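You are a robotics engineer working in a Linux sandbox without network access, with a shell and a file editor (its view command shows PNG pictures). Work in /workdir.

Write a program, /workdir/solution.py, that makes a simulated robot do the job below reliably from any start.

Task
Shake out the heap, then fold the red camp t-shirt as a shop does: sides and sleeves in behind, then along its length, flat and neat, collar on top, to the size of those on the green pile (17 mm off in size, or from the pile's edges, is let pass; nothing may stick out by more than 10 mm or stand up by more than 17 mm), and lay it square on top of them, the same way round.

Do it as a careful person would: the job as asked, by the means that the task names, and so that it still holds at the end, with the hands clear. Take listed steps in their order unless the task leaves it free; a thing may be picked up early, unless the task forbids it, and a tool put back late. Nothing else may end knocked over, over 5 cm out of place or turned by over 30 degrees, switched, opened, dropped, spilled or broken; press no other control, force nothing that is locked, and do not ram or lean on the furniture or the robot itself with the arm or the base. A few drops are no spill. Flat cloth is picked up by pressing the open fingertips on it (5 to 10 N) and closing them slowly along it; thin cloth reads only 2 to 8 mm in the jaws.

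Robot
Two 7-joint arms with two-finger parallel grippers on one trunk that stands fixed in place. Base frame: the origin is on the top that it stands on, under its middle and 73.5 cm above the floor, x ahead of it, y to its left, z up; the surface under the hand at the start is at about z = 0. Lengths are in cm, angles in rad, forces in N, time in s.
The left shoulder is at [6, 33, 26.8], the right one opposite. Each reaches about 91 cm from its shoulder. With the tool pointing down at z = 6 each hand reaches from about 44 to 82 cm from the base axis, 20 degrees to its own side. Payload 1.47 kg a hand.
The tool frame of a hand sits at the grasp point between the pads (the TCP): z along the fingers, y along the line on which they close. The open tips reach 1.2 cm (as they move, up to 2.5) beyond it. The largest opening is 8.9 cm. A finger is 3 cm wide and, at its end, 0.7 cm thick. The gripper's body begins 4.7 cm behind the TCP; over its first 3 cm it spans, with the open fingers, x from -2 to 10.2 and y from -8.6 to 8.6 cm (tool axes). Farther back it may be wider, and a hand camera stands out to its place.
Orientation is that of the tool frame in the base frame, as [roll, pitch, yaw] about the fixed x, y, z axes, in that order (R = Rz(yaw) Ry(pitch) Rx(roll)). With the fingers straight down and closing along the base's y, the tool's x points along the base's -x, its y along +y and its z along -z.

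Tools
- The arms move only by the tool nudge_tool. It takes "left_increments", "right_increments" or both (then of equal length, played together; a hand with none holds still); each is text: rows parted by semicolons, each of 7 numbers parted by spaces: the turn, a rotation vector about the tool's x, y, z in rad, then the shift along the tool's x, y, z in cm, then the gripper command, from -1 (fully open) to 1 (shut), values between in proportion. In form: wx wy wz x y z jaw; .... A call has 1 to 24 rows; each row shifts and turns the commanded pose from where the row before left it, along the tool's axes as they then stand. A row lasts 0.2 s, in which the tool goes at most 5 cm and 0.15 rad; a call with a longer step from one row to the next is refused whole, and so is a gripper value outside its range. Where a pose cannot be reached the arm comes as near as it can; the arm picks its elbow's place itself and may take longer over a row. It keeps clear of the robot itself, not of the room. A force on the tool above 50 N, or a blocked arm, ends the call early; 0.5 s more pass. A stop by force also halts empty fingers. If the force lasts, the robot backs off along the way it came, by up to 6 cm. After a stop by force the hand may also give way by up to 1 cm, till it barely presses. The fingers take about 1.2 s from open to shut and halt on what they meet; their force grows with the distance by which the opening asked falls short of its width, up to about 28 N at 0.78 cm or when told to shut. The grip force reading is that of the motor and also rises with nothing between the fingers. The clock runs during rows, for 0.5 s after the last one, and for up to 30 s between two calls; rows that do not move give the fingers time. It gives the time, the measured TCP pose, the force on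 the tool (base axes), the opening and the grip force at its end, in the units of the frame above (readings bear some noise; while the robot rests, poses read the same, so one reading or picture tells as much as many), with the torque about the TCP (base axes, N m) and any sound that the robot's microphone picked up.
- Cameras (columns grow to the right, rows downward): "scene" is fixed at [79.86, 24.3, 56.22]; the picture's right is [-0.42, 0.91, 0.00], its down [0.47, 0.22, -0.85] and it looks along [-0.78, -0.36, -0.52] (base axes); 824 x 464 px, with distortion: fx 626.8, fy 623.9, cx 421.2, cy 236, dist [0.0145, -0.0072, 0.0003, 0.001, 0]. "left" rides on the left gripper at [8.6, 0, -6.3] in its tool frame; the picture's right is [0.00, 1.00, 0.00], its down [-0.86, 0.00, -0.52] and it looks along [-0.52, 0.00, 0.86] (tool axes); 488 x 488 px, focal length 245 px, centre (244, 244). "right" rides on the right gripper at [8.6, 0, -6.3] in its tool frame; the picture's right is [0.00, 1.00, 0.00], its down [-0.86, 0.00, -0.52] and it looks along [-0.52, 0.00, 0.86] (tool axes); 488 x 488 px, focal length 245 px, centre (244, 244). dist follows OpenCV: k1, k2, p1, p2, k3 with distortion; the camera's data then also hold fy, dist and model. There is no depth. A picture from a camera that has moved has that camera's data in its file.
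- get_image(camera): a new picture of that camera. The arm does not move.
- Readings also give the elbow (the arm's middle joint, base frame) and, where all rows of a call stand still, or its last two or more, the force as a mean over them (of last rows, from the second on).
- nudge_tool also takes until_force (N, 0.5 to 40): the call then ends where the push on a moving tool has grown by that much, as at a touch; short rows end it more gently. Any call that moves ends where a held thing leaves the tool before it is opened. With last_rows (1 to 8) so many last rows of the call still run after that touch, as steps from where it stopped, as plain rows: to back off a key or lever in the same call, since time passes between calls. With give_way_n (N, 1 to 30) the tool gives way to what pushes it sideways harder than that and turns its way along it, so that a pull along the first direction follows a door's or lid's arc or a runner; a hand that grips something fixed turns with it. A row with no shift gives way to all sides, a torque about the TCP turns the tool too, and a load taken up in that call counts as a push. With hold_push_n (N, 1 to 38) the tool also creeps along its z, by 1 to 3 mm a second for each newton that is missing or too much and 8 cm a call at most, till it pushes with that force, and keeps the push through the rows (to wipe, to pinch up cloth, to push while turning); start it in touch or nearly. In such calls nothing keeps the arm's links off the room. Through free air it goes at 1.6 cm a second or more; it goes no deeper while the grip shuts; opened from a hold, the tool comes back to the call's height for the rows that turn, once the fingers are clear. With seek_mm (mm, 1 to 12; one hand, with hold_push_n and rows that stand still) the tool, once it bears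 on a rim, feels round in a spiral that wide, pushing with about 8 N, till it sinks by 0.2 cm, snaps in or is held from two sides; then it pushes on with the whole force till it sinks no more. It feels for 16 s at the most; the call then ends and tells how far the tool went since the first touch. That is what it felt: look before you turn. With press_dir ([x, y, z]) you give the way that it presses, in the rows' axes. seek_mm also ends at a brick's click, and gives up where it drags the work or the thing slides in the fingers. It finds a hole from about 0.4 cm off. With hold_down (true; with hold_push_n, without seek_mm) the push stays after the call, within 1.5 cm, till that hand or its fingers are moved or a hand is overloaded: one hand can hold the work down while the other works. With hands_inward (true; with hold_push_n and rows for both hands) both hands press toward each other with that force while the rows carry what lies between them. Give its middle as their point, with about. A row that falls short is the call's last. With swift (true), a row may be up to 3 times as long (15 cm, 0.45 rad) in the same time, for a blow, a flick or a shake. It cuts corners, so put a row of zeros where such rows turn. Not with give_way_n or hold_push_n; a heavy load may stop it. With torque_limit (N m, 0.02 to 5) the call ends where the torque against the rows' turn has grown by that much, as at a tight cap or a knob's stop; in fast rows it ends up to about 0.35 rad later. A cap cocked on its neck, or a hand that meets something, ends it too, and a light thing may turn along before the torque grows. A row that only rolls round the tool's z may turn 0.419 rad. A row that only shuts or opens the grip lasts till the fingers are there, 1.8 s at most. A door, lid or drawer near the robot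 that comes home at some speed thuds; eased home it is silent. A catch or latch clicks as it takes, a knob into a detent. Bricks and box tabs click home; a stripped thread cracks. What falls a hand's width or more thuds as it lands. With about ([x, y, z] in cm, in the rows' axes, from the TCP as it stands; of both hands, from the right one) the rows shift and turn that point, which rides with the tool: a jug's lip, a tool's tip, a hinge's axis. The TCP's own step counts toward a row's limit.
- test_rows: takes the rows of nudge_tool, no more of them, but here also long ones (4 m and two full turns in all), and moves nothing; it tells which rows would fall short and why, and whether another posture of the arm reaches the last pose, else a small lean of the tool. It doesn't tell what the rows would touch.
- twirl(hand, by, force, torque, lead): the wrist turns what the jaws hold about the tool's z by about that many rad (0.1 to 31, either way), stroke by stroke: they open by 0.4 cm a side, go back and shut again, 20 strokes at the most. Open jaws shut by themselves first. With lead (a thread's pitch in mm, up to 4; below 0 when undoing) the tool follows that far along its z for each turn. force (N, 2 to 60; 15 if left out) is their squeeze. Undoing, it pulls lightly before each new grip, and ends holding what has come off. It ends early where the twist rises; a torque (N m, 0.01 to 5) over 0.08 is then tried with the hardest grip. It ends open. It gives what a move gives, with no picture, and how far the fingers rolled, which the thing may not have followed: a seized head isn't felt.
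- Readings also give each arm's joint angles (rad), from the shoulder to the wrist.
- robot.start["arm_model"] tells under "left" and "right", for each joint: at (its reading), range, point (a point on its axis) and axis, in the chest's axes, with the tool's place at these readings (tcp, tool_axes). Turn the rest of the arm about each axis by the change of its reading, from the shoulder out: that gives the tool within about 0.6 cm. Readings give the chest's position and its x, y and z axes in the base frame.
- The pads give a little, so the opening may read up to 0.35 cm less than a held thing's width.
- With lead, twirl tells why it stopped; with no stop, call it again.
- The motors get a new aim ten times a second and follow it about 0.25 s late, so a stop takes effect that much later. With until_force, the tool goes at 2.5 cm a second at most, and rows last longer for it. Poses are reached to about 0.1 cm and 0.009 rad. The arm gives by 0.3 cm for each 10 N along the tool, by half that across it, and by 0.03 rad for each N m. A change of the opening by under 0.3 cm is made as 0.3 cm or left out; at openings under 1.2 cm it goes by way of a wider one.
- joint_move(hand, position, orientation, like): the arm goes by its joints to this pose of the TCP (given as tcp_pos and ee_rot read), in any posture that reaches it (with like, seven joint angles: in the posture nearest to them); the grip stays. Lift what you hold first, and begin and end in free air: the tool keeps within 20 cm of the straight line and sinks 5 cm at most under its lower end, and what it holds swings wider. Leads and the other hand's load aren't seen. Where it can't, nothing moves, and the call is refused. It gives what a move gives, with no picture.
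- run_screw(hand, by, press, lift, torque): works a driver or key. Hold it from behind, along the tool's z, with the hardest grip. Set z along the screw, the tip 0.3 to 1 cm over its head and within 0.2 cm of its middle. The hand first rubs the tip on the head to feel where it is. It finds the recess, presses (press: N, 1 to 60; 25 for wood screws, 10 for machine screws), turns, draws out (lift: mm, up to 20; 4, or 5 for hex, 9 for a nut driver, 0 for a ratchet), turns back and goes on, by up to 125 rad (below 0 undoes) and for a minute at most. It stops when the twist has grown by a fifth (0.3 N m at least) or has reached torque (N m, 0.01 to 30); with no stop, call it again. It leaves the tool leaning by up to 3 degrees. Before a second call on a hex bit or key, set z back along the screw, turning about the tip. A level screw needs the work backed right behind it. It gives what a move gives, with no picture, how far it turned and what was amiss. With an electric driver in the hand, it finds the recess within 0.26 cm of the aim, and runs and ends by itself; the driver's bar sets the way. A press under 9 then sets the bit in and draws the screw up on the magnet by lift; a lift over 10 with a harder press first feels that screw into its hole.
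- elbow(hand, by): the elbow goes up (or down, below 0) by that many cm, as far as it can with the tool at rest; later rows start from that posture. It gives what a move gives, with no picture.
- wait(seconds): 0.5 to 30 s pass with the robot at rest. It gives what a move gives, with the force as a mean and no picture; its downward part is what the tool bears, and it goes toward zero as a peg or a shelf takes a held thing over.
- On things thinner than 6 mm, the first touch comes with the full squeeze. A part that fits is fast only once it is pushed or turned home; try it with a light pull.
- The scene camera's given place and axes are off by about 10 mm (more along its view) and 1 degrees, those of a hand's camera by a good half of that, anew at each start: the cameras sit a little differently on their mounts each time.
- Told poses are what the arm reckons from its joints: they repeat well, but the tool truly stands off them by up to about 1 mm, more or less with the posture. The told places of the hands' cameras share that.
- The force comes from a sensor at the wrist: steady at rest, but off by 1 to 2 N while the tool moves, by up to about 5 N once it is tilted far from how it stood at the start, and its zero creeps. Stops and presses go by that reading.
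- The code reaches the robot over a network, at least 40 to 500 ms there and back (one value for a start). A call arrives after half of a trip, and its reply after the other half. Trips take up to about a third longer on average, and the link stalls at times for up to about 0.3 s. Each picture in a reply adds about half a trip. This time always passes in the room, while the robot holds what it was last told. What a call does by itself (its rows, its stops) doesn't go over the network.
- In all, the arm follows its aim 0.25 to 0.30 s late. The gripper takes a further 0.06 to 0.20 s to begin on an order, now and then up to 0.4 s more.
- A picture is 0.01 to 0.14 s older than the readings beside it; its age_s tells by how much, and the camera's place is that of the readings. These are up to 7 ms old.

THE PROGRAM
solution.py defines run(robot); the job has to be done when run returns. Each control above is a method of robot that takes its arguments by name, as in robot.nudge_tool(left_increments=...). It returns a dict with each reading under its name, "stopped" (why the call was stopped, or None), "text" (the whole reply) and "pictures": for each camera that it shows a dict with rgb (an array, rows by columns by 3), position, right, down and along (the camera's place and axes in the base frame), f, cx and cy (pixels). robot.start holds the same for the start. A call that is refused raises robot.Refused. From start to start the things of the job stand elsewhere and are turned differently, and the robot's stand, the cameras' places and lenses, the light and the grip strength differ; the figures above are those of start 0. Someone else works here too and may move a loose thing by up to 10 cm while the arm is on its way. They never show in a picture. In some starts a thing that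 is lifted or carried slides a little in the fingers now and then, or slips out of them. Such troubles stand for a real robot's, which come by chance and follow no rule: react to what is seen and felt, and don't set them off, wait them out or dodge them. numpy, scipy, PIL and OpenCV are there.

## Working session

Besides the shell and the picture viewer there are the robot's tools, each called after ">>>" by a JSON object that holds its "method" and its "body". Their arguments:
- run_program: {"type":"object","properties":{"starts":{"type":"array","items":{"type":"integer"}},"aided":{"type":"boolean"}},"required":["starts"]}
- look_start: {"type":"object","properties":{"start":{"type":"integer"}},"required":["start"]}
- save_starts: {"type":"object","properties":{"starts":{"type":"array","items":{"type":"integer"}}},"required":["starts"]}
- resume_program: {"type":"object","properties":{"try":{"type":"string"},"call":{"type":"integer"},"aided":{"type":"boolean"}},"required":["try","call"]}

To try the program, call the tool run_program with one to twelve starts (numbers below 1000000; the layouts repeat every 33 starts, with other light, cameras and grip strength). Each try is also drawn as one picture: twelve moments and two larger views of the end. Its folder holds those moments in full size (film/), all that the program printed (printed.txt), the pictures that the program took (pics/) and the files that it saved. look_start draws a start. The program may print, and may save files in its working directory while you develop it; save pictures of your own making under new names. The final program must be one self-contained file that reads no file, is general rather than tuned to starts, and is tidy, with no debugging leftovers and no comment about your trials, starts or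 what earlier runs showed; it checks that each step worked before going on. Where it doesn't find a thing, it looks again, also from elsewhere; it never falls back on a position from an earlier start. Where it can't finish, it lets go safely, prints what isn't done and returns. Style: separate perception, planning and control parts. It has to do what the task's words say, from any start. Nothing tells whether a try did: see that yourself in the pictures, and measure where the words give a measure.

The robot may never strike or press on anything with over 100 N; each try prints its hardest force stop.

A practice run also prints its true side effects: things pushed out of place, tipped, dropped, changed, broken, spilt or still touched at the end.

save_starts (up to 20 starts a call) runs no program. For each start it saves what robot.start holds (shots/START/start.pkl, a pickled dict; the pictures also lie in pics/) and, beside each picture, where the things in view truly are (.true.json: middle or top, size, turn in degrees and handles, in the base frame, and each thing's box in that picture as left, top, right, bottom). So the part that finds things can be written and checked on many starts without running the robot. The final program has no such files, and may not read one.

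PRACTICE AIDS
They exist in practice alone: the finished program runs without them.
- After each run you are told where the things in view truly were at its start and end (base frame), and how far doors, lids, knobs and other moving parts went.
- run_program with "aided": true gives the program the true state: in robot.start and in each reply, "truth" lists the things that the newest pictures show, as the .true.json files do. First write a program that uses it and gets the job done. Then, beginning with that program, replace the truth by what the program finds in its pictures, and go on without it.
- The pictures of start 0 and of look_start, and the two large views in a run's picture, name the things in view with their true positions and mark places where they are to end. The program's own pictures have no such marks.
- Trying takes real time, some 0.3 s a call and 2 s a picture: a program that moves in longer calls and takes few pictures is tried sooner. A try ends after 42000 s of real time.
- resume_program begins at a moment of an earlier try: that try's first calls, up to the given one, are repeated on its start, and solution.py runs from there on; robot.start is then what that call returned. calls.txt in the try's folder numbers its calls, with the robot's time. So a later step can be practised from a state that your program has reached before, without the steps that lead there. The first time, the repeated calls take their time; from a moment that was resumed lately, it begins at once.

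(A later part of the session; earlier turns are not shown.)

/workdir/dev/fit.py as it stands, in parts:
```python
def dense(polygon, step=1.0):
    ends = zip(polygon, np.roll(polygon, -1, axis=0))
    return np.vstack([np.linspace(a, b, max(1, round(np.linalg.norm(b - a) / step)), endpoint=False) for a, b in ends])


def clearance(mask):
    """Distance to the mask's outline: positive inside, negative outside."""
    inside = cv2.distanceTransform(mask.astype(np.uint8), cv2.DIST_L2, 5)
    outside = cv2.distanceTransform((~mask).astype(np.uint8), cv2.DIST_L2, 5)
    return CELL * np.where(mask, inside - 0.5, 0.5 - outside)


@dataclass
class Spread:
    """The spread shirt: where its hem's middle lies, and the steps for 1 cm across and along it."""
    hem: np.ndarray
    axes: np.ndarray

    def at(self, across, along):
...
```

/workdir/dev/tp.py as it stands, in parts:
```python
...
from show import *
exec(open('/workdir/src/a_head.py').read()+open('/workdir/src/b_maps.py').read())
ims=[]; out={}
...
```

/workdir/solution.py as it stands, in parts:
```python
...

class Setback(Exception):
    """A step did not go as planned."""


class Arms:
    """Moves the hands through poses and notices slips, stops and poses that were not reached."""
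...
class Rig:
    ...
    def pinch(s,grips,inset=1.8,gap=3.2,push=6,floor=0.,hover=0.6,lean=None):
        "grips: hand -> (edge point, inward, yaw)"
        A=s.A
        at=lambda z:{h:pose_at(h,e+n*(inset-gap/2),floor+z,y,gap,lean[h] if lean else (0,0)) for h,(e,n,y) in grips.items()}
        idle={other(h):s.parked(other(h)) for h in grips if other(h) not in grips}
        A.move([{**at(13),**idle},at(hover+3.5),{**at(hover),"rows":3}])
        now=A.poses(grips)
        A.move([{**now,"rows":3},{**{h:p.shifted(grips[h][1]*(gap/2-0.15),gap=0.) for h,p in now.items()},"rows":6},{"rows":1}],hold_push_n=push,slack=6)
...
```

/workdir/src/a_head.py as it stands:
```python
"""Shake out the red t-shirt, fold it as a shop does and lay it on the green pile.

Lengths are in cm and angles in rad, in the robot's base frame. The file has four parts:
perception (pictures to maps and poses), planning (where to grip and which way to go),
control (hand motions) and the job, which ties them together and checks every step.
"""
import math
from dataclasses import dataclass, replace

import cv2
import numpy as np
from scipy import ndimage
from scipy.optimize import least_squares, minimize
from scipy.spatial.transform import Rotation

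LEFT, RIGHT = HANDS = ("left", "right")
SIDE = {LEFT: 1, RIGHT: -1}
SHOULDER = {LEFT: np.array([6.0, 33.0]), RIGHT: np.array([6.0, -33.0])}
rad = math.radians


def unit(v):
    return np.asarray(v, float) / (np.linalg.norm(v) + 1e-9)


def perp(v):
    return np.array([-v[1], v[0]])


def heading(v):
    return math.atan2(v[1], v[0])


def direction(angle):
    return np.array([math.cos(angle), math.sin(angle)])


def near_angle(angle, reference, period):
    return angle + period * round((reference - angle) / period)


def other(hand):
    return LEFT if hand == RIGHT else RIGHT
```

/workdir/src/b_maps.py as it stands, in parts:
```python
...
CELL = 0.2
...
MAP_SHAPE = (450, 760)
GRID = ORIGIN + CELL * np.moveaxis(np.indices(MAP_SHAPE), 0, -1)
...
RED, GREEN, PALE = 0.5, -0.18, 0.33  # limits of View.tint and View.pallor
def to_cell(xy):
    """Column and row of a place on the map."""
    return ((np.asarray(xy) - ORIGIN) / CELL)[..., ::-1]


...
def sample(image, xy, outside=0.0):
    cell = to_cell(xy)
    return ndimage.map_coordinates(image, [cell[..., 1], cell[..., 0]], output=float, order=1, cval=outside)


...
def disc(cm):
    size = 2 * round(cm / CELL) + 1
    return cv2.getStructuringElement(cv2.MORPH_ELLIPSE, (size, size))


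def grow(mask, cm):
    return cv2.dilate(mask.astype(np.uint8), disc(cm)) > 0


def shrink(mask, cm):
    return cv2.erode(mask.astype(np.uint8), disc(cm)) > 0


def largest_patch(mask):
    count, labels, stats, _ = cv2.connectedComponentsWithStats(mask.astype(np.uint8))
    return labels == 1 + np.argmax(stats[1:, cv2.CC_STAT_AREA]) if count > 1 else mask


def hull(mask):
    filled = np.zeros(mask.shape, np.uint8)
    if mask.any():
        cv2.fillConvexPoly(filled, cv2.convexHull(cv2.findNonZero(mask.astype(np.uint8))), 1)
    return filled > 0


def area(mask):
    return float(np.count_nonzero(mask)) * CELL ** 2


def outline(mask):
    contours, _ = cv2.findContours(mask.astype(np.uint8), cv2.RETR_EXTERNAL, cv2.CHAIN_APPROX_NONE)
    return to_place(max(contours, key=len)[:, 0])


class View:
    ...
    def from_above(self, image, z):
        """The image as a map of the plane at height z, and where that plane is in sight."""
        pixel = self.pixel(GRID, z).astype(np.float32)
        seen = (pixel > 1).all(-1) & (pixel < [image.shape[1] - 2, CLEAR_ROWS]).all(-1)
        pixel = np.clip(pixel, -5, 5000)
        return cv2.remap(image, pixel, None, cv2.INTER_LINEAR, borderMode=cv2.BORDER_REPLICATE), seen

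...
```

View /workdir/dev/m.png

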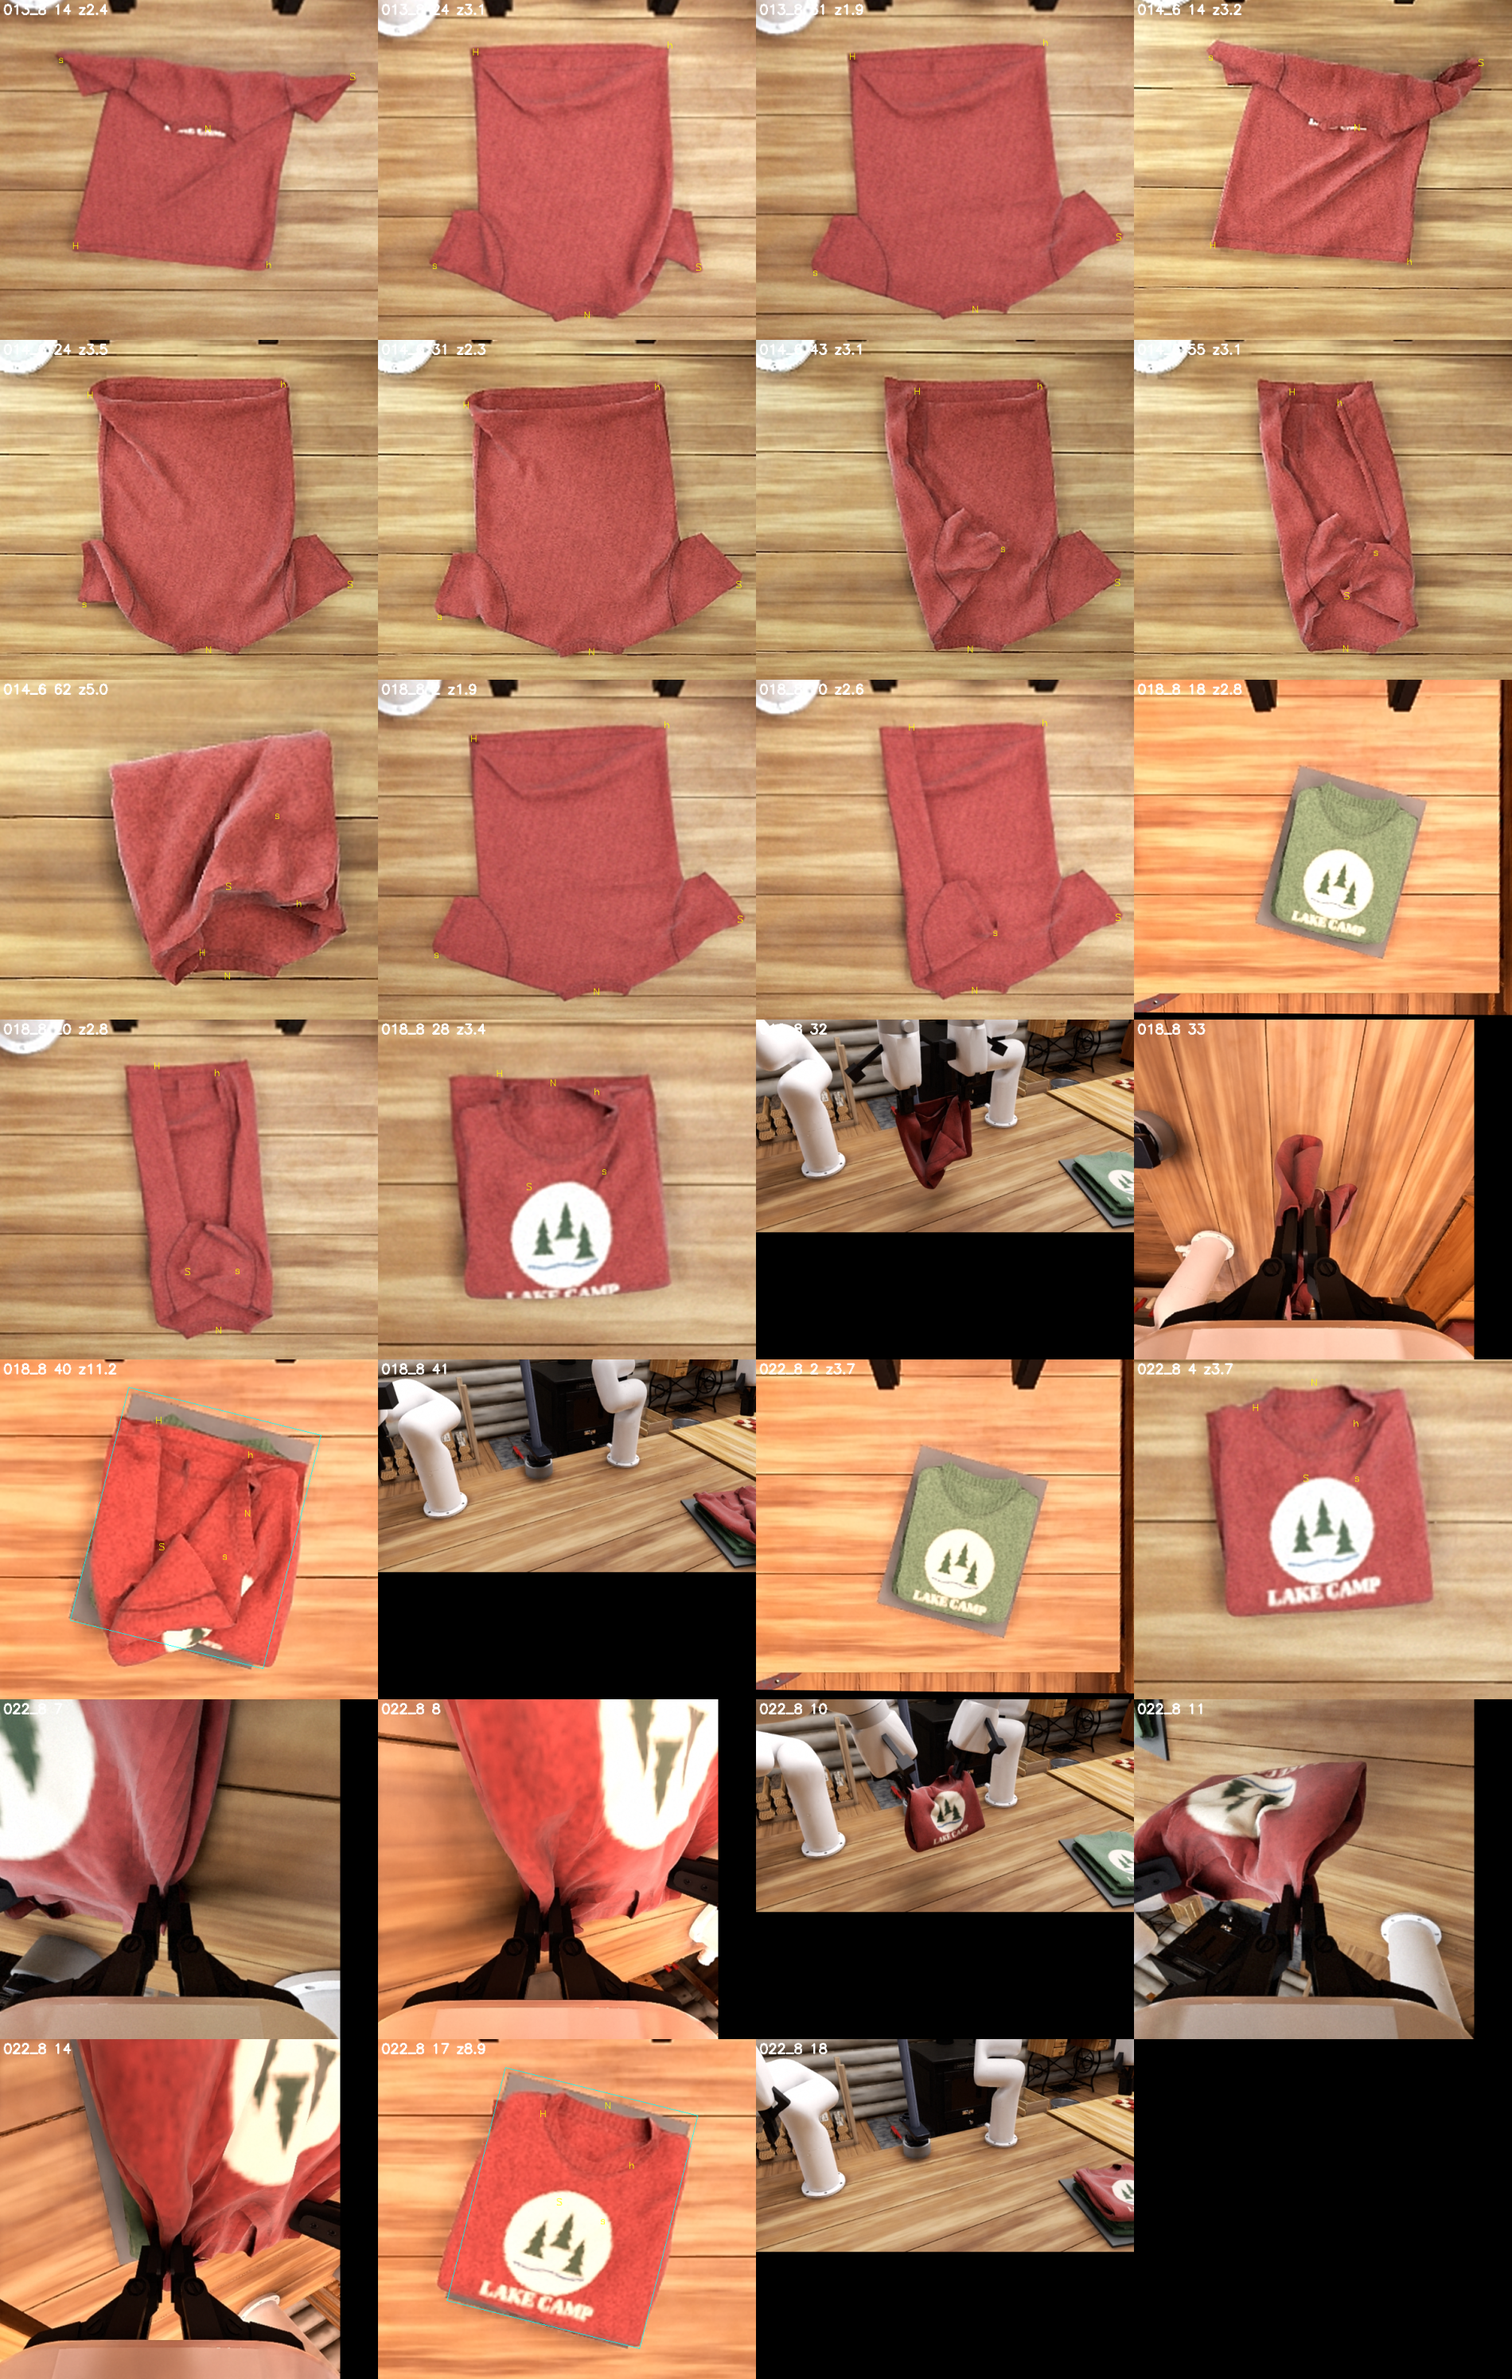

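```bash
cd /workdir; mkdir -p old; cp -r src old/src1; python3 - <<'EOF'
import re
p='/workdir/src/b_maps.py'; s=open(p).read()
s=s.replace('''def outline(mask):
''','''def clearance(mask):
    """Distance to the mask's outline: positive inside, negative outside."""
    inside = cv2.distanceTransform(mask.astype(np.uint8), cv2.DIST_L2, 5)
    outside = cv2.distanceTransform((~mask).astype(np.uint8), cv2.DIST_L2, 5)
    return np.clip(CELL * np.where(mask, inside - 0.5, 0.5 - outside), -100, 100)


def distance_map(xy):
    return np.linalg.norm(GRID - xy, axis=-1)


def outline(mask):
''')
open(p,'w').write(s)
p='/workdir/src/a_head.py'; s=open(p).read()
s=s.replace('''def other(hand):''','''def dense(polygon, step=1.0):
    """Evenly spaced points round a polygon."""
    ends = zip(polygon, np.roll(polygon, -1, axis=0))
    return np.vstack([np.linspace(a, b, math.ceil(np.linalg.norm(b - a) / step), endpoint=False) for a, b in ends])


def mirrored(half):
    """The closed, symmetric polygon of which one half is given."""
    half = np.array(half, float)
    return np.vstack([half, half[::-1] * [-1, 1]])


def other(hand):''')
s=s.replace("from scipy.optimize import least_squares, minimize","from scipy.optimize import least_squares")
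s=s.replace("from dataclasses import dataclass, replace","from dataclasses import dataclass, replace\nfrom typing import Callable")
open(p,'w').write(s)
EOF
cat > src/c_things.py <<'EOF'
# ---------------------------------------------------------------- perception: pile and shirt

PILE_TOP = 5.1

# The outline of the flat shirt: across from its middle, and along from the hem.
HALF_WIDTH, LENGTH = 15.6, 42.0
SLEEVE_TIP = np.array([24.8, 32.0])
OUTLINE = dense(mirrored([[HALF_WIDTH, 0.0], [HALF_WIDTH, 26.0], [19.2, 24.4], SLEEVE_TIP, [13.4, 38.1],
                          [5.3, 41.1], [4.5, LENGTH], [1.8, 41.1]]))


@dataclass
class Frame:
    """A place on the map with a direction; across counts to the left of ahead."""
    centre: np.ndarray
    ahead: np.ndarray

    def outward(self, hand):
        return SIDE[hand] * perp(self.ahead)

    def at(self, across, along):
        return self.centre + across * perp(self.ahead) + along * self.ahead

    def local(self, xy):
        return (xy - self.centre) @ np.array([perp(self.ahead), self.ahead]).T


@dataclass
class Box(Frame):
    width: float
    length: float

    def mask(self, margin=0.0):
        return (np.abs(self.local(GRID)) < np.array([self.width, self.length]) / 2 + margin).all(-1)


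@dataclass
class Cloth:
    """A shirt on the map: all of it, its white print, and whether the picture holds all of it."""
    mask: np.ndarray
    printed: np.ndarray
    whole: bool

    def middle(self):
        return GRID[self.mask].mean(0)

    def shows_front(self):
        return area(self.printed) > 6.0

    def edge(self, point, outward, band=1.2):
        """The outermost place of the cloth on the line through a point."""
        offsets = GRID[self.mask] - point
        offsets = offsets[np.abs(offsets @ perp(outward)) < band]
        if not len(offsets):
            raise Setback("the shirt is not where it should be")
        return point + outward * (np.percentile(offsets @ outward, 99) + 0.2)

    def corner(self, merit):
        """The outline's point that is best in merit and sharpness, and the way into the cloth."""
        points, kernel = outline(self.mask), disc(3.5).astype(np.float32)
        bluntness = sample(cv2.filter2D(self.mask.astype(np.float32), -1, kernel / kernel.sum()), points)
        tip = points[np.argmax(merit(points) - 20 * bluntness)]
        return tip, unit(GRID[self.mask & (distance_map(tip) < 4)].mean(0) - tip)

    def box(self, ahead, play):
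        """The tightest box round the cloth that points within play of the given way."""
        points = GRID[self.mask][::3]

        def box_for(turn, trim):
            axes = np.array([perp(direction(turn)), direction(turn)])
            low, high = np.percentile(points @ axes.T, [trim, 100 - trim], axis=0)
            return Box((low + high) / 2 @ axes, axes[1], *(high - low) * 100 / (100 - 2 * trim))

        turns = heading(ahead) + np.arange(-play, play + 1e-6, rad(0.5))
        sizes = [box.width * box.length for box in (box_for(turn, 2.0) for turn in turns)]
        return box_for(turns[np.argmin(ndimage.gaussian_filter1d(sizes, 3))], 0.4)

    def folded_box(self):
        """The box of a folded shirt; ahead runs from the collar to the fold, where the print lies."""
        return self.box(GRID[self.printed].mean(0) - self.middle(), rad(30))


def find_cloth(view, z, colour, within):
    """The largest patch of red or green cloth, taken to lie at height z; None where there is none."""
    tint, seen = view.from_above(view.tint(), z)
    pallor, _ = view.from_above(view.pallor(), z)
    dyed = (tint > RED if colour == "red" else tint < GREEN) & seen & within
    dyed &= largest_patch(grow(shrink(dyed, 0.4), 1.0))
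    pale = (pallor > PALE) & seen & ~dyed
    mask = ndimage.binary_fill_holes(dyed | (grow(pale, 0.4) & hull(dyed)))
    mask = largest_patch(shrink(grow(mask, 0.4), 0.4))
    if area(mask) < 60:
        return None
    return Cloth(mask, pale & shrink(mask, 0.6), not (grow(mask, 0.6) & ~seen).any())


def find_hem(cloth, outward):
    """The hem, where the cloth ends in it on the given side: a box round the lower body, or None."""
    a, b = (cloth.corner(lambda points: points @ (outward + side * perp(outward)))[0] for side in (1, -1))
    inward, width = perp(unit(b - a)), np.linalg.norm(b - a)
    inward *= -np.sign(inward @ outward)
    body = Box((a + b) / 2 + 7 * inward, inward, width, 14.0)
    filled = area(cloth.mask & body.mask()) / max(area(body.mask()), 1.0)
    spare = area(cloth.mask & ~body.mask(1.5) & (body.local(GRID)[..., 1] < 5))
    return body if 25 < width < 35 and filled > 0.86 and spare < 45 else None


@dataclass
class Spread:
    """The spread shirt: the middle of its hem, and the steps for 1 cm across and along it."""
    hem: np.ndarray
    axes: np.ndarray

    def at(self, across, along):
        return self.hem + np.array([across, along]) @ self.axes

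    def frame(self):
        return Frame(self.hem, unit(self.axes[1]))


def fit_spread(cloth, hem, table):
    """Lays the flat shirt's outline on the cloth; also gives the share of the body's outline that fits."""
    depth, turn = clearance(cloth.mask), heading(hem.ahead)

    def spread_of(x):
        along = direction(x[2])
        return Spread(x[:2], np.array([(1 + x[3]) * perp(along) + x[5] * along, (1 + x[4]) * along]))

    def misfit(x):
        spread = spread_of(x)
        return np.concatenate([sample(depth, spread.hem + points @ spread.axes, -20.0), 12 * x[3:]])

    guess = np.array([*hem.at(0, -hem.length / 2), turn, 0, 0, 0])
    points = OUTLINE[sample(table, guess[:2] + OUTLINE @ spread_of(guess).axes) > 0.5]
    for tolerance in (2.0, 0.7, 0.3):
        guess = least_squares(misfit, guess, loss="cauchy", f_scale=tolerance, x_scale=[1, 1] + [0.05] * 4).x
    body = (points[:, 1] < 22) | (np.abs(points[:, 0]) < 9)
    return spread_of(guess), float(np.mean(np.abs(misfit(guess)[:-3][body]) < 1.0))


EOF
cat > src/d0_pose.py <<'EOF'
# ---------------------------------------------------------------- planning: hand poses

FINGER = 2.5  # the nearly shut fingertips reach this far beyond the TCP
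NO_LEAN = np.zeros(2)


def leaning(lean):
    return Rotation.from_rotvec([lean[1], -lean[0], 0]).as_matrix()


@dataclass
class Pose:
    """A hand's fingertips, its turn about the vertical, the way its fingers lean, and its opening.

    The camera stands out opposite to the yaw's direction, and the fingers close across it.
    """
    tip: np.ndarray
    yaw: float
    lean: np.ndarray
    gap: float

    @property
    def xy(self):
        return self.tip[:2]

    def axes(self):
        return leaning(self.lean) @ Rotation.from_rotvec([0, 0, self.yaw]).as_matrix() @ np.diag([-1.0, 1.0, -1.0])

    def tcp(self):
        return self.tip - FINGER * self.axes()[:, 2]

    def blend(self, to, share):
        return Pose(*(a + (b - a) * share for a, b in zip(vars(self).values(), vars(to).values())))

    def rows_to(self, to, step, turn):
        swing = abs(to.yaw - self.yaw) + np.linalg.norm(to.lean - self.lean)
        way = np.linalg.norm(to.tip - self.tip) + FINGER * np.linalg.norm(to.lean - self.lean)
        return math.ceil(max(way / step, swing / turn) - 1e-6)

    def shifted(self, xy=(0.0, 0.0), z=0.0, **changes):
        return replace(self, tip=self.tip + [*xy, z], **changes)


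def easy_yaw(hand, xy):
    """The yaw in the middle of the wrist's range; the camera then faces away from the shoulder."""
    return heading(np.asarray(xy[:2]) - SHOULDER[hand]) + SIDE[hand] * math.pi


def camera_yaw(hand, xy, camera):
    """The yaw with which the camera stands out the given way."""
    return near_angle(heading(-camera), easy_yaw(hand, xy), 2 * math.pi)


def reach_lean(hand, tip, wanted):
    """The lean nearest to the wanted one that keeps the wrist within the arm's reach."""
    away = np.asarray(tip[:2]) - SHOULDER[hand]
    out, radius = unit(away), np.linalg.norm(away)
    for extra in sorted(range(-70, 76), key=abs):
        lean = wanted + out * rad(extra)
        tilt, bend = np.linalg.norm(lean), lean @ out
        wrist = radius * out - unit(lean) * 27.2 * math.sin(tilt) - out * 7.6 * math.cos(bend)
        height = tip[2] + 27.2 * math.cos(tilt) - 7.6 * math.sin(bend) - 26.8
        if wrist @ out > 6.0 and 12.5 < math.hypot(np.linalg.norm(wrist), height) < 62.5:
            return lean
    return out * rad(60 if radius > 40 else -30)


def pose_at(hand, xy, z, yaw, gap=0.0, lean=NO_LEAN):
    tip = np.array([xy[0], xy[1], z], float)
    return Pose(tip, yaw, reach_lean(hand, tip, lean), gap)


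def moved(hand, pose, xy=(0.0, 0.0), z=0.0, gap=None):
    """A shifted pose that stays within reach."""
    return pose_at(hand, pose.xy + xy, pose.tip[2] + z, pose.yaw, pose.gap if gap is None else gap, pose.lean)


def view_pose(eye, yaw):
    """The pose in which a hand's camera is at eye and looks down with the fingers out of the way."""
    pose = Pose(np.zeros(3), yaw, -direction(yaw) * rad(13.5), 4.0)
    return replace(pose, tip=np.asarray(eye, float) - pose.axes() @ [8.6, 0.0, -6.3 - FINGER])


def parked(hand, yaw):
    xy = np.array([27.0, SIDE[hand] * 47.0])
    return pose_at(hand, xy, 28, float(np.clip(yaw, easy_yaw(hand, xy) - 1.6, easy_yaw(hand, xy) + 1.6)), 4.0)


SURVEY = [{hand: view_pose((x, SIDE[hand] * y, z), SIDE[hand] * rad(yaw)) for hand in HANDS}
          for x, y, z, yaw in [(30, 30, 56, 100), (42, 20, 58, 180), (29, 34, 60, 180), (41, 22, 46, 260)]]


EOF
cat > src/d2_moves.py <<'EOF'
# ---------------------------------------------------------------- planning: grips and paths


@dataclass
class Pinch:
    """Where the open fingers press on the cloth, and how far the hand travels while they shut."""
    xy: np.ndarray
    travel: np.ndarray
    yaw: float
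    gap: float
    lean: np.ndarray
    hover: float
    floor: float = 0.0

    def above(self, hand, z):
        return pose_at(hand, self.xy, self.floor + z, self.yaw, self.gap, self.lean)

    def shut(self, hand):
        return self.above(hand, 0.3).shifted(self.travel, gap=0.0)


def edge_pinch(edge, inward, yaw, inset, hover=0.6, scoop=0.0):
    """The inner finger holds the cloth down while the outer one sweeps its edge up against it."""
    gap = inset + 1.5
    return Pinch(edge + inward * (inset - gap / 2), inward * (gap / 2 - 0.15), yaw, gap, inward * scoop, hover)


def corner_pinch(hand, corner, yaw, depth, floor=0.0):
    """Both fingers gather the cloth behind a corner; a leaning hand closes where they stand level."""
    tip, inward = corner
    xy = tip + inward * (2.0 + depth)
    if np.linalg.norm(reach_lean(hand, [*xy, floor], NO_LEAN)) > rad(4):
        yaw = near_angle(easy_yaw(hand, xy), yaw, math.pi)
    return Pinch(xy, np.zeros(2), yaw, 4.0, NO_LEAN, 1.2, floor)


@dataclass
class Move:
    """Pinches, and the legs that follow from the poses in which the hands then are."""
    pinches: dict
    path: Callable

    def approach(self):
        idle = {hand: parked(hand, easy_yaw(hand, [27.0, SIDE[hand] * 47.0])) for hand in HANDS}
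        return [{hand: pinch.above(hand, 13) for hand, pinch in self.pinches.items()},
                {hand: pinch.above(hand, pinch.hover + 3.5) for hand, pinch in self.pinches.items()},
                {"rows": 3, **{hand: pinch.above(hand, pinch.hover) for hand, pinch in self.pinches.items()}}]

    def preview(self):
        held = {hand: pinch.shut(hand) for hand, pinch in self.pinches.items()}
        return [self.approach()[0], held] + self.path(held)


def arc(held, ends, rise, steps=10):
    """Legs over half an ellipse from the held poses to the end poses, as a fold needs them."""
    def pose(hand, share):
        start, end = held[hand], ends[hand]
        plain = start.blend(end, share)
        xy = start.xy + (end.xy - start.xy) * (1 - math.cos(math.pi * share)) / 2
        z = plain.tip[2] + rise * np.linalg.norm(end.xy - start.xy) / 2 * math.sin(math.pi * share)
        return pose_at(hand, xy, z, plain.yaw, 0.0, plain.lean)

    return [{hand: pose(hand, (i + 1) / steps) for hand in held} for i in range(steps)]


def side_folds(cloth, spread, side, half_width, depth):
    """Ways to fold one side and its sleeve over the back, the best one first."""
    frame = spread.frame()
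    out, line = frame.outward(side), frame.at(SIDE[side] * half_width, 0)
    hem = cloth.edge(spread.at(SIDE[side] * HALF_WIDTH, 3.0), out)
    sleeve = cloth.edge(spread.at(SIDE[side] * SLEEVE_TIP[0], SLEEVE_TIP[1] - 0.7), out, 0.8)
    for tilt in (1.0, 0.5, 0.0):
        for at_sleeve in (side, other(side)):
            # edge, inset, and at the end: height, slack and lean
            parts = {other(at_sleeve): (hem, 1.8, 1.6, 1.4, rad(30) * tilt),
                     at_sleeve: (sleeve, 2.2, 1.9, 0.6, rad(15) * tilt)}

            def path(held, parts=parts):
                ends = {hand: Pose(np.array([*(held[hand].xy + out * (2 * (line - held[hand].xy) @ out + slack)), z]),
                                   held[hand].yaw, out * lean, 0.0)
                        for hand, (_, _, z, slack, lean) in parts.items()}
                return arc(held, ends, 0.7)

            yield Move({hand: edge_pinch(edge, -out, camera_yaw(hand, edge, frame.ahead), inset + depth)
                        for hand, (edge, inset, *_) in parts.items()}, path)


def length_folds(cloth, strip, length, depth):
    """Ways to fold the collar end over the hem so that the packet has the given length."""
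    ahead, pinches = strip.ahead, {}
    for hand in HANDS:
        out = strip.outward(hand)
        edge = cloth.edge(cloth.edge(strip.at(0, strip.length / 2 - 5), out) - 1.8 * out, ahead, 0.5)
        pinches[hand] = edge_pinch(edge, -ahead, camera_yaw(hand, edge, out), 3.0 + depth, hover=1.2)
    overshoot = 2 * length - strip.length + 0.5
    for draw in (0.0, 4.0, 8.0, 12.0, 16.0):
        for tilt in (rad(20), rad(10)):
            def path(held, draw=draw, tilt=tilt):
                held = {hand: moved(hand, pose, ahead * draw, 1.0 if draw else 0.0) for hand, pose in held.items()}
                ends = {}
                for hand, pose in held.items():
                    across, along = strip.local(pose.xy - ahead * draw)
                    end = strip.at(across, draw - along - overshoot)
                    ends[hand] = Pose(np.array([*end, 2.0]), pose.yaw, ahead * tilt, 0.0)
                return [held] + arc(held, ends, 0.8, 14)

            yield Move(pinches, path)


def transfers(cloth, packet, pile, depth):
    """Ways to carry the packet, hanging from its sides, and lay it on the pile from the fold on."""
    scoop, hang, pinches = rad(20), 16.4, {}
    for hand in HANDS:
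        out = packet.outward(hand)
        edge = cloth.edge(packet.at(0, packet.length / 2 - hang), out)
        pinches[hand] = edge_pinch(edge, -out, camera_yaw(hand, edge, packet.ahead), 2.8 + depth, 1.8, scoop)
    turn = near_angle(heading(pile.ahead) - heading(packet.ahead), 0.0, 2 * math.pi)
    for pitch in (0, -15, 15, -30):
        for roll in (0, 15, -15):
            def path(held, pitch=pitch, roll=roll):
                grip = {hand: packet.local(pose.xy) for hand, pose in held.items()}

                def both(frame, along, z, share):
                    lean = share * (frame.ahead * rad(pitch) + perp(frame.ahead) * rad(roll))
                    poses = {}
                    for hand in (LEFT, RIGHT):
                        wanted = lean - frame.outward(hand) * scoop
                        poses[hand] = pose_at(hand, frame.at(*(grip[hand] + [0, along])), z,
                                              held[hand].yaw + share * turn, 0.0, wanted)
                        lean = lean + poses[hand].lean - wanted
                    return poses

                return [both(packet, 5, 8, 0), both(packet, hang - 3, hang - 1, 0), both(packet, hang - 3, hang + 10, 0),
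                        both(pile, hang - 0.5, hang + 9, 1), both(pile, hang - 0.5, hang + 6, 1),
                        both(pile, 2.5, PILE_TOP + 5.4, 1), both(pile, 0.5, PILE_TOP + 1.3, 1)]

            yield Move(pinches, path)


EOF
cat > src/e_control.py <<'EOF'
# ---------------------------------------------------------------- control

WIDEST = 8.9


class Arms:
    """Moves the hands through poses and notices stops and poses that were not reached."""

    def __init__(self, robot):
        self.robot, self.reply = robot, robot.start
        self.asked = {hand: self.gap(hand) if self.gap(hand) > 1.5 else 0.0 for hand in HANDS}

    def gap(self, hand):
        return self.reply[hand + "_finger_gap"]

    def force(self, hand):
        return np.array(self.reply[hand + "_wrist_force"], float)

    def pose(self, hand):
        """The measured pose, with the opening that was last asked for."""
        axes = Rotation.from_euler("xyz", self.reply[hand + "_ee_rot"]).as_matrix()
        tip = np.array(self.reply[hand + "_tcp_pos"], float) + FINGER * axes[:, 2]
        lean = unit(axes[:2, 2]) * math.acos(min(1.0, -axes[2, 2]))
        wound = easy_yaw(hand, tip) + SIDE[hand] * self.reply[hand + "_joint angles"][6]
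        yaw = near_angle(heading(-(leaning(lean).T @ axes)[:2, 0]), wound, 2 * math.pi)
        return Pose(tip, yaw, lean, self.asked[hand])

    def poses(self, hands):
        return {hand: self.pose(hand) for hand in hands}

    def track(self, legs, step, turn):
        """Each hand's poses, row by row. A leg maps hands to poses and may name its least "rows"."""
        track = {hand: [self.pose(hand)] for hand in HANDS if any(hand in leg for leg in legs)}
        for leg in legs:
            spans = {hand: (poses[-1], leg.get(hand, poses[-1])) for hand, poses in track.items()}
            rows = max([leg.get("rows", 1)] + [a.rows_to(b, step, turn) for a, b in spans.values()])
            for hand, (a, b) in spans.items():
                track[hand] += [a.blend(b, (i + 1) / rows) for i in range(rows)]
        return track

    @staticmethod
    def increments(track, first, last):
        def row(a, b):
            axes = a.axes()
            numbers = [*Rotation.from_matrix(axes.T @ b.axes()).as_rotvec(), *(axes.T @ (b.tcp() - a.tcp())),
                       np.clip(1 - 2 * b.gap / WIDEST, -1, 1)]
            return " ".join(f"{number:.5f}" for number in numbers)

        return {hand + "_increments": ";".join(map(row, poses[first:last], poses[first + 1:last + 1]))
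                for hand, poses in track.items()}

    def can_reach(self, legs):
        track = self.track([{hand: leg[hand] for hand in HANDS if hand in leg} for leg in legs], 200.0, 1.6)
        reply = self.robot.test_rows(**self.increments(track, 0, 24))
        return not any("fall short" in key for key in reply)

    def move(self, legs, step=4.6, turn=0.14, slack=1.5, **options):
        """Runs the legs; returns False where until_force ended them."""
        track = self.track(legs, step, turn)
        count = len(next(iter(track.values()))) - 1
        share = math.ceil(count / math.ceil(count / 24))
        for first in range(0, count, share):
            last = min(first + share, count)
            self.reply = self.robot.nudge_tool(**self.increments(track, first, last), **options)
            self.asked.update({hand: poses[last].gap for hand, poses in track.items()})
            if self.reply["stopped"]:
                if "until_force" in options and "left the tool" not in self.reply["stopped"]:
                    return False
                raise Setback(self.reply["stopped"])
            for hand, poses in track.items():
                if np.linalg.norm(self.pose(hand).tip - poses[last].tip) > slack:
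                    raise Setback(f"the {hand} hand did not reach its place")
        return True

    def picture(self, hand):
        return self.robot.get_image(camera=hand)["pictures"][hand]


EOF
python3 - <<'EOF'
p='/workdir/src/a_head.py'; s=open(p).read()
s=s.replace('''def unit(v):''','''class Setback(Exception):
    """A step did not go as planned."""


def unit(v):''',1)
open(p,'w').write(s)
EOF
cat > dev/feas.py <<'EOF'
def flat_cloth(F,pts=OUTLINE):
    m=np.zeros(MAP_SHAPE,np.uint8); cv2.fillPoly(m,[to_cell(np.array([F.at(*p) for p in pts])).round().astype(np.int32)],1); return Cloth(m>0,m>9,True)
def run(robot):
    A=Arms(robot); f=open("log.txt","w"); key=round(robot.start["left_tcp_pos"][0],1)
    th={41.6:0,36.5:-20,44.6:20,38.0:-40}[key]
    A.move([SURVEY[0]],slack=9)
    def why(legs):
        track=A.track([{h:l[h] for h in HANDS if h in l} for l in legs],200.,1.6); r=robot.test_rows(**A.increments(track,0,24))
        return [k[0]+v[v.find("("):][:60] for k,v in r.items() if "fall short" in k]
    for x in (8,12,16,20,24):
        for y in (-20,-15,-10,-5,0):
            F=Frame(np.array([x,y],float),direction(rad(th))); c=flat_cloth(F); S=Spread(F.centre,np.array([perp(F.ahead),F.ahead]))
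            A.move([{RIGHT:view_pose((*F.at(0,21),58),rad(th)-math.pi),LEFT:parked(LEFT,3.5)}],slack=50)
            out=[]; notes=[]
            for side in (RIGHT,LEFT):
                res=[why(m.preview()) for m in side_folds(c,S,side,9.2,0)]; out.append("".join("." if r else "Y" for r in res)); notes+=res[-2:] if all(res) else []
            strip=Box(F.at(0,21),F.ahead,18.6,42); c=flat_cloth(F,mirrored([[9.3,0],[9.3,39.6],[4.5,42]])); s=""
            for m in length_folds(c,strip,22.3,0):
                r=why(m.preview()); s+="." if r else "Y"
                if not r: break
            out.append(s.ljust(10)); notes+=[r] if r else []
            pk=Box(F.at(0,8),F.ahead,18.6,22.3); c=Cloth(pk.mask(),None,True); m=next(transfers(c,pk,pk,0)); r=why(m.preview()[:5]); out.append("." if r else "Y")
            r2=why([{h:pose_at(h,F.at(SIDE[h]*14,a),z,near_angle(rad(90+th),easy_yaw(h,F.at(SIDE[h]*14,15)),math.pi)) for h in HANDS} for a,z in ((25,46),(44,43),(4.8,3),(1.8,0.8),(-1,0.8),(-2,10))]); out.append("." if r2 else "Y")
            print(th,x,y,*out,"|",notes,r,r2,file=f,flush=True)
EOF
cat > mk.sh <<'EOF'
#!/bin/bash
cd /workdir; cat src/a_head.py src/b_maps.py src/c_things.py src/d*.py src/e*.py $(ls src/f*.py 2>/dev/null) "$@" > solution.py && python3 -m py_compile solution.py && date
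EOF
./mk.sh dev/feas.py
```

```text
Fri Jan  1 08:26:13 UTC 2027
```

>>> {"method": "run_program", "body": {"starts": [0,8,27,22], "aided": true}}

```text
start 0: the program ran to its end; ended at 103 s after 493 calls; force stops 0; side effects: none; picture: runs/026_start0/film.png
truly, at the start (base frame, cm): red camp t-shirt middle [34.5, -2.2, 2.9], its own corners (two of the hem, then the upper outer ends) [[28.7, -1.1, 0.1], [34.9, 0.4, 0.1], [41.2, 3.5, 0.2], [28.9, -7.2, 0.1]], the middle of its top edge [40.3, -0.9, 1.7], 20% lying open; folded green t-shirt middle [35.6, 44.2, 4.0], turned 118.0 degrees; folded green t-shirt middle [36.0, 44.4, 1.9], turned 115.0 degrees; shirt board middle [36.0, 44.1, 0.5], turned 117.0 degrees
truly, at the end (base frame, cm): red camp t-shirt middle [34.5, -2.2, 2.9], its own corners (two of the hem, then the upper outer ends) [[28.7, -1.1, 0.1], [34.9, 0.4, 0.1], [41.2, 3.5, 0.2], [28.9, -7.2, 0.1]], the middle of its top edge [40.3, -0.9, 1.7], 20% lying open; folded green t-shirt middle [35.6, 44.2, 4.0], turned 118.0 degrees; folded green t-shirt middle [36.0, 44.4, 1.9], turned 115.0 degrees; shirt board middle [36.0, 44.1, 0.5], turned 117.0 degrees

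start 8: the program ran to its end; ended at 151 s after 484 calls; force stops 0; side effects: none; picture: runs/026_start8/film.png
truly, at the start (base frame, cm): red camp t-shirt middle [41.7, -7.1, 2.9], its own corners (two of the hem, then the upper outer ends) [[36.8, -3.9, 0.1], [43.1, -4.9, 0.1], [50.1, -4.5, 0.2], [34.6, -9.6, 0.1]], the middle of its top edge [47.5, -8.3, 1.7], 20% lying open; folded green t-shirt middle [51.6, 40.8, 4.0], turned 76.0 degrees
truly, at the end (base frame, cm): red camp t-shirt middle [41.7, -7.1, 2.9], its own corners (two of the hem, then the upper outer ends) [[36.8, -3.9, 0.1], [43.1, -4.9, 0.1], [50.1, -4.5, 0.2], [34.6, -9.6, 0.1]], the middle of its top edge [47.5, -8.3, 1.7], 20% lying open; folded green t-shirt middle [51.6, 40.8, 4.0], turned 76.0 degrees; folded green t-shirt middle [51.7, 40.6, 1.9], turned 73.0 degrees; shirt board middle [51.8, 40.4, 0.5], turned 74.0 degrees

start 27: the program ran to its end; ended at 199 s after 478 calls; force stops 0; side effects: none; picture: runs/026_start27/film.png
truly, at the start (base frame, cm): red camp t-shirt middle [31.8, 5.8, 2.9], its own corners (two of the hem, then the upper outer ends) [[26.6, 8.5, 0.1], [33.0, 8.1, 0.1], [39.9, 9.3, 0.2], [25.0, 2.6, 0.1]], the middle of its top edge [37.7, 5.3, 1.7], 20% lying open; folded green t-shirt middle [42.0, 40.5, 4.0], turned 124.0 degrees; folded green t-shirt middle [42.5, 40.6, 1.9], turned 121.0 degrees; shirt board middle [42.4, 40.4, 0.5], turned 123.0 degrees
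truly, at the end (base frame, cm): red camp t-shirt middle [31.8, 5.8, 2.9], its own corners (two of the hem, then the upper outer ends) [[26.6, 8.5, 0.1], [33.0, 8.1, 0.1], [39.9, 9.3, 0.2], [25.0, 2.6, 0.1]], the middle of its top edge [37.7, 5.3, 1.7], 20% lying open; folded green t-shirt middle [42.0, 40.5, 4.0], turned 124.0 degrees; folded green t-shirt middle [42.5, 40.6, 1.9], turned 121.0 degrees; shirt board middle [42.4, 40.4, 0.5], turned 123.0 degrees

start 22: the program ran to its end; ended at 165 s after 577 calls; force stops 0; side effects: none; picture: runs/026_start22/film.png
truly, at the start (base frame, cm): red camp t-shirt middle [41.0, -10.4, 2.9], its own corners (two of the hem, then the upper outer ends) [[36.3, -7.0, 0.1], [42.6, -8.3, 0.1], [49.6, -8.2, 0.2], [33.8, -12.6, 0.1]], the middle of its top edge [46.8, -11.8, 1.7], 20% lying open; folded green t-shirt middle [49.8, 31.6, 4.0], turned 69.0 degrees; folded green t-shirt middle [50.0, 30.9, 1.9], turned 66.0 degrees; shirt board middle [50.0, 31.2, 0.5], turned 67.0 degrees
truly, at the end (base frame, cm): red camp t-shirt middle [41.0, -10.4, 2.9], its own corners (two of the hem, then the upper outer ends) [[36.3, -7.0, 0.1], [42.6, -8.3, 0.1], [49.6, -8.2, 0.2], [33.8, -12.6, 0.1]], the middle of its top edge [46.8, -11.8, 1.7], 20% lying open; folded green t-shirt middle [49.8, 31.6, 4.0], turned 69.0 degrees; folded green t-shirt middle [50.0, 30.9, 1.9], turned 66.0 degrees; shirt board middle [50.0, 31.2, 0.5], turned 67.0 degrees
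```

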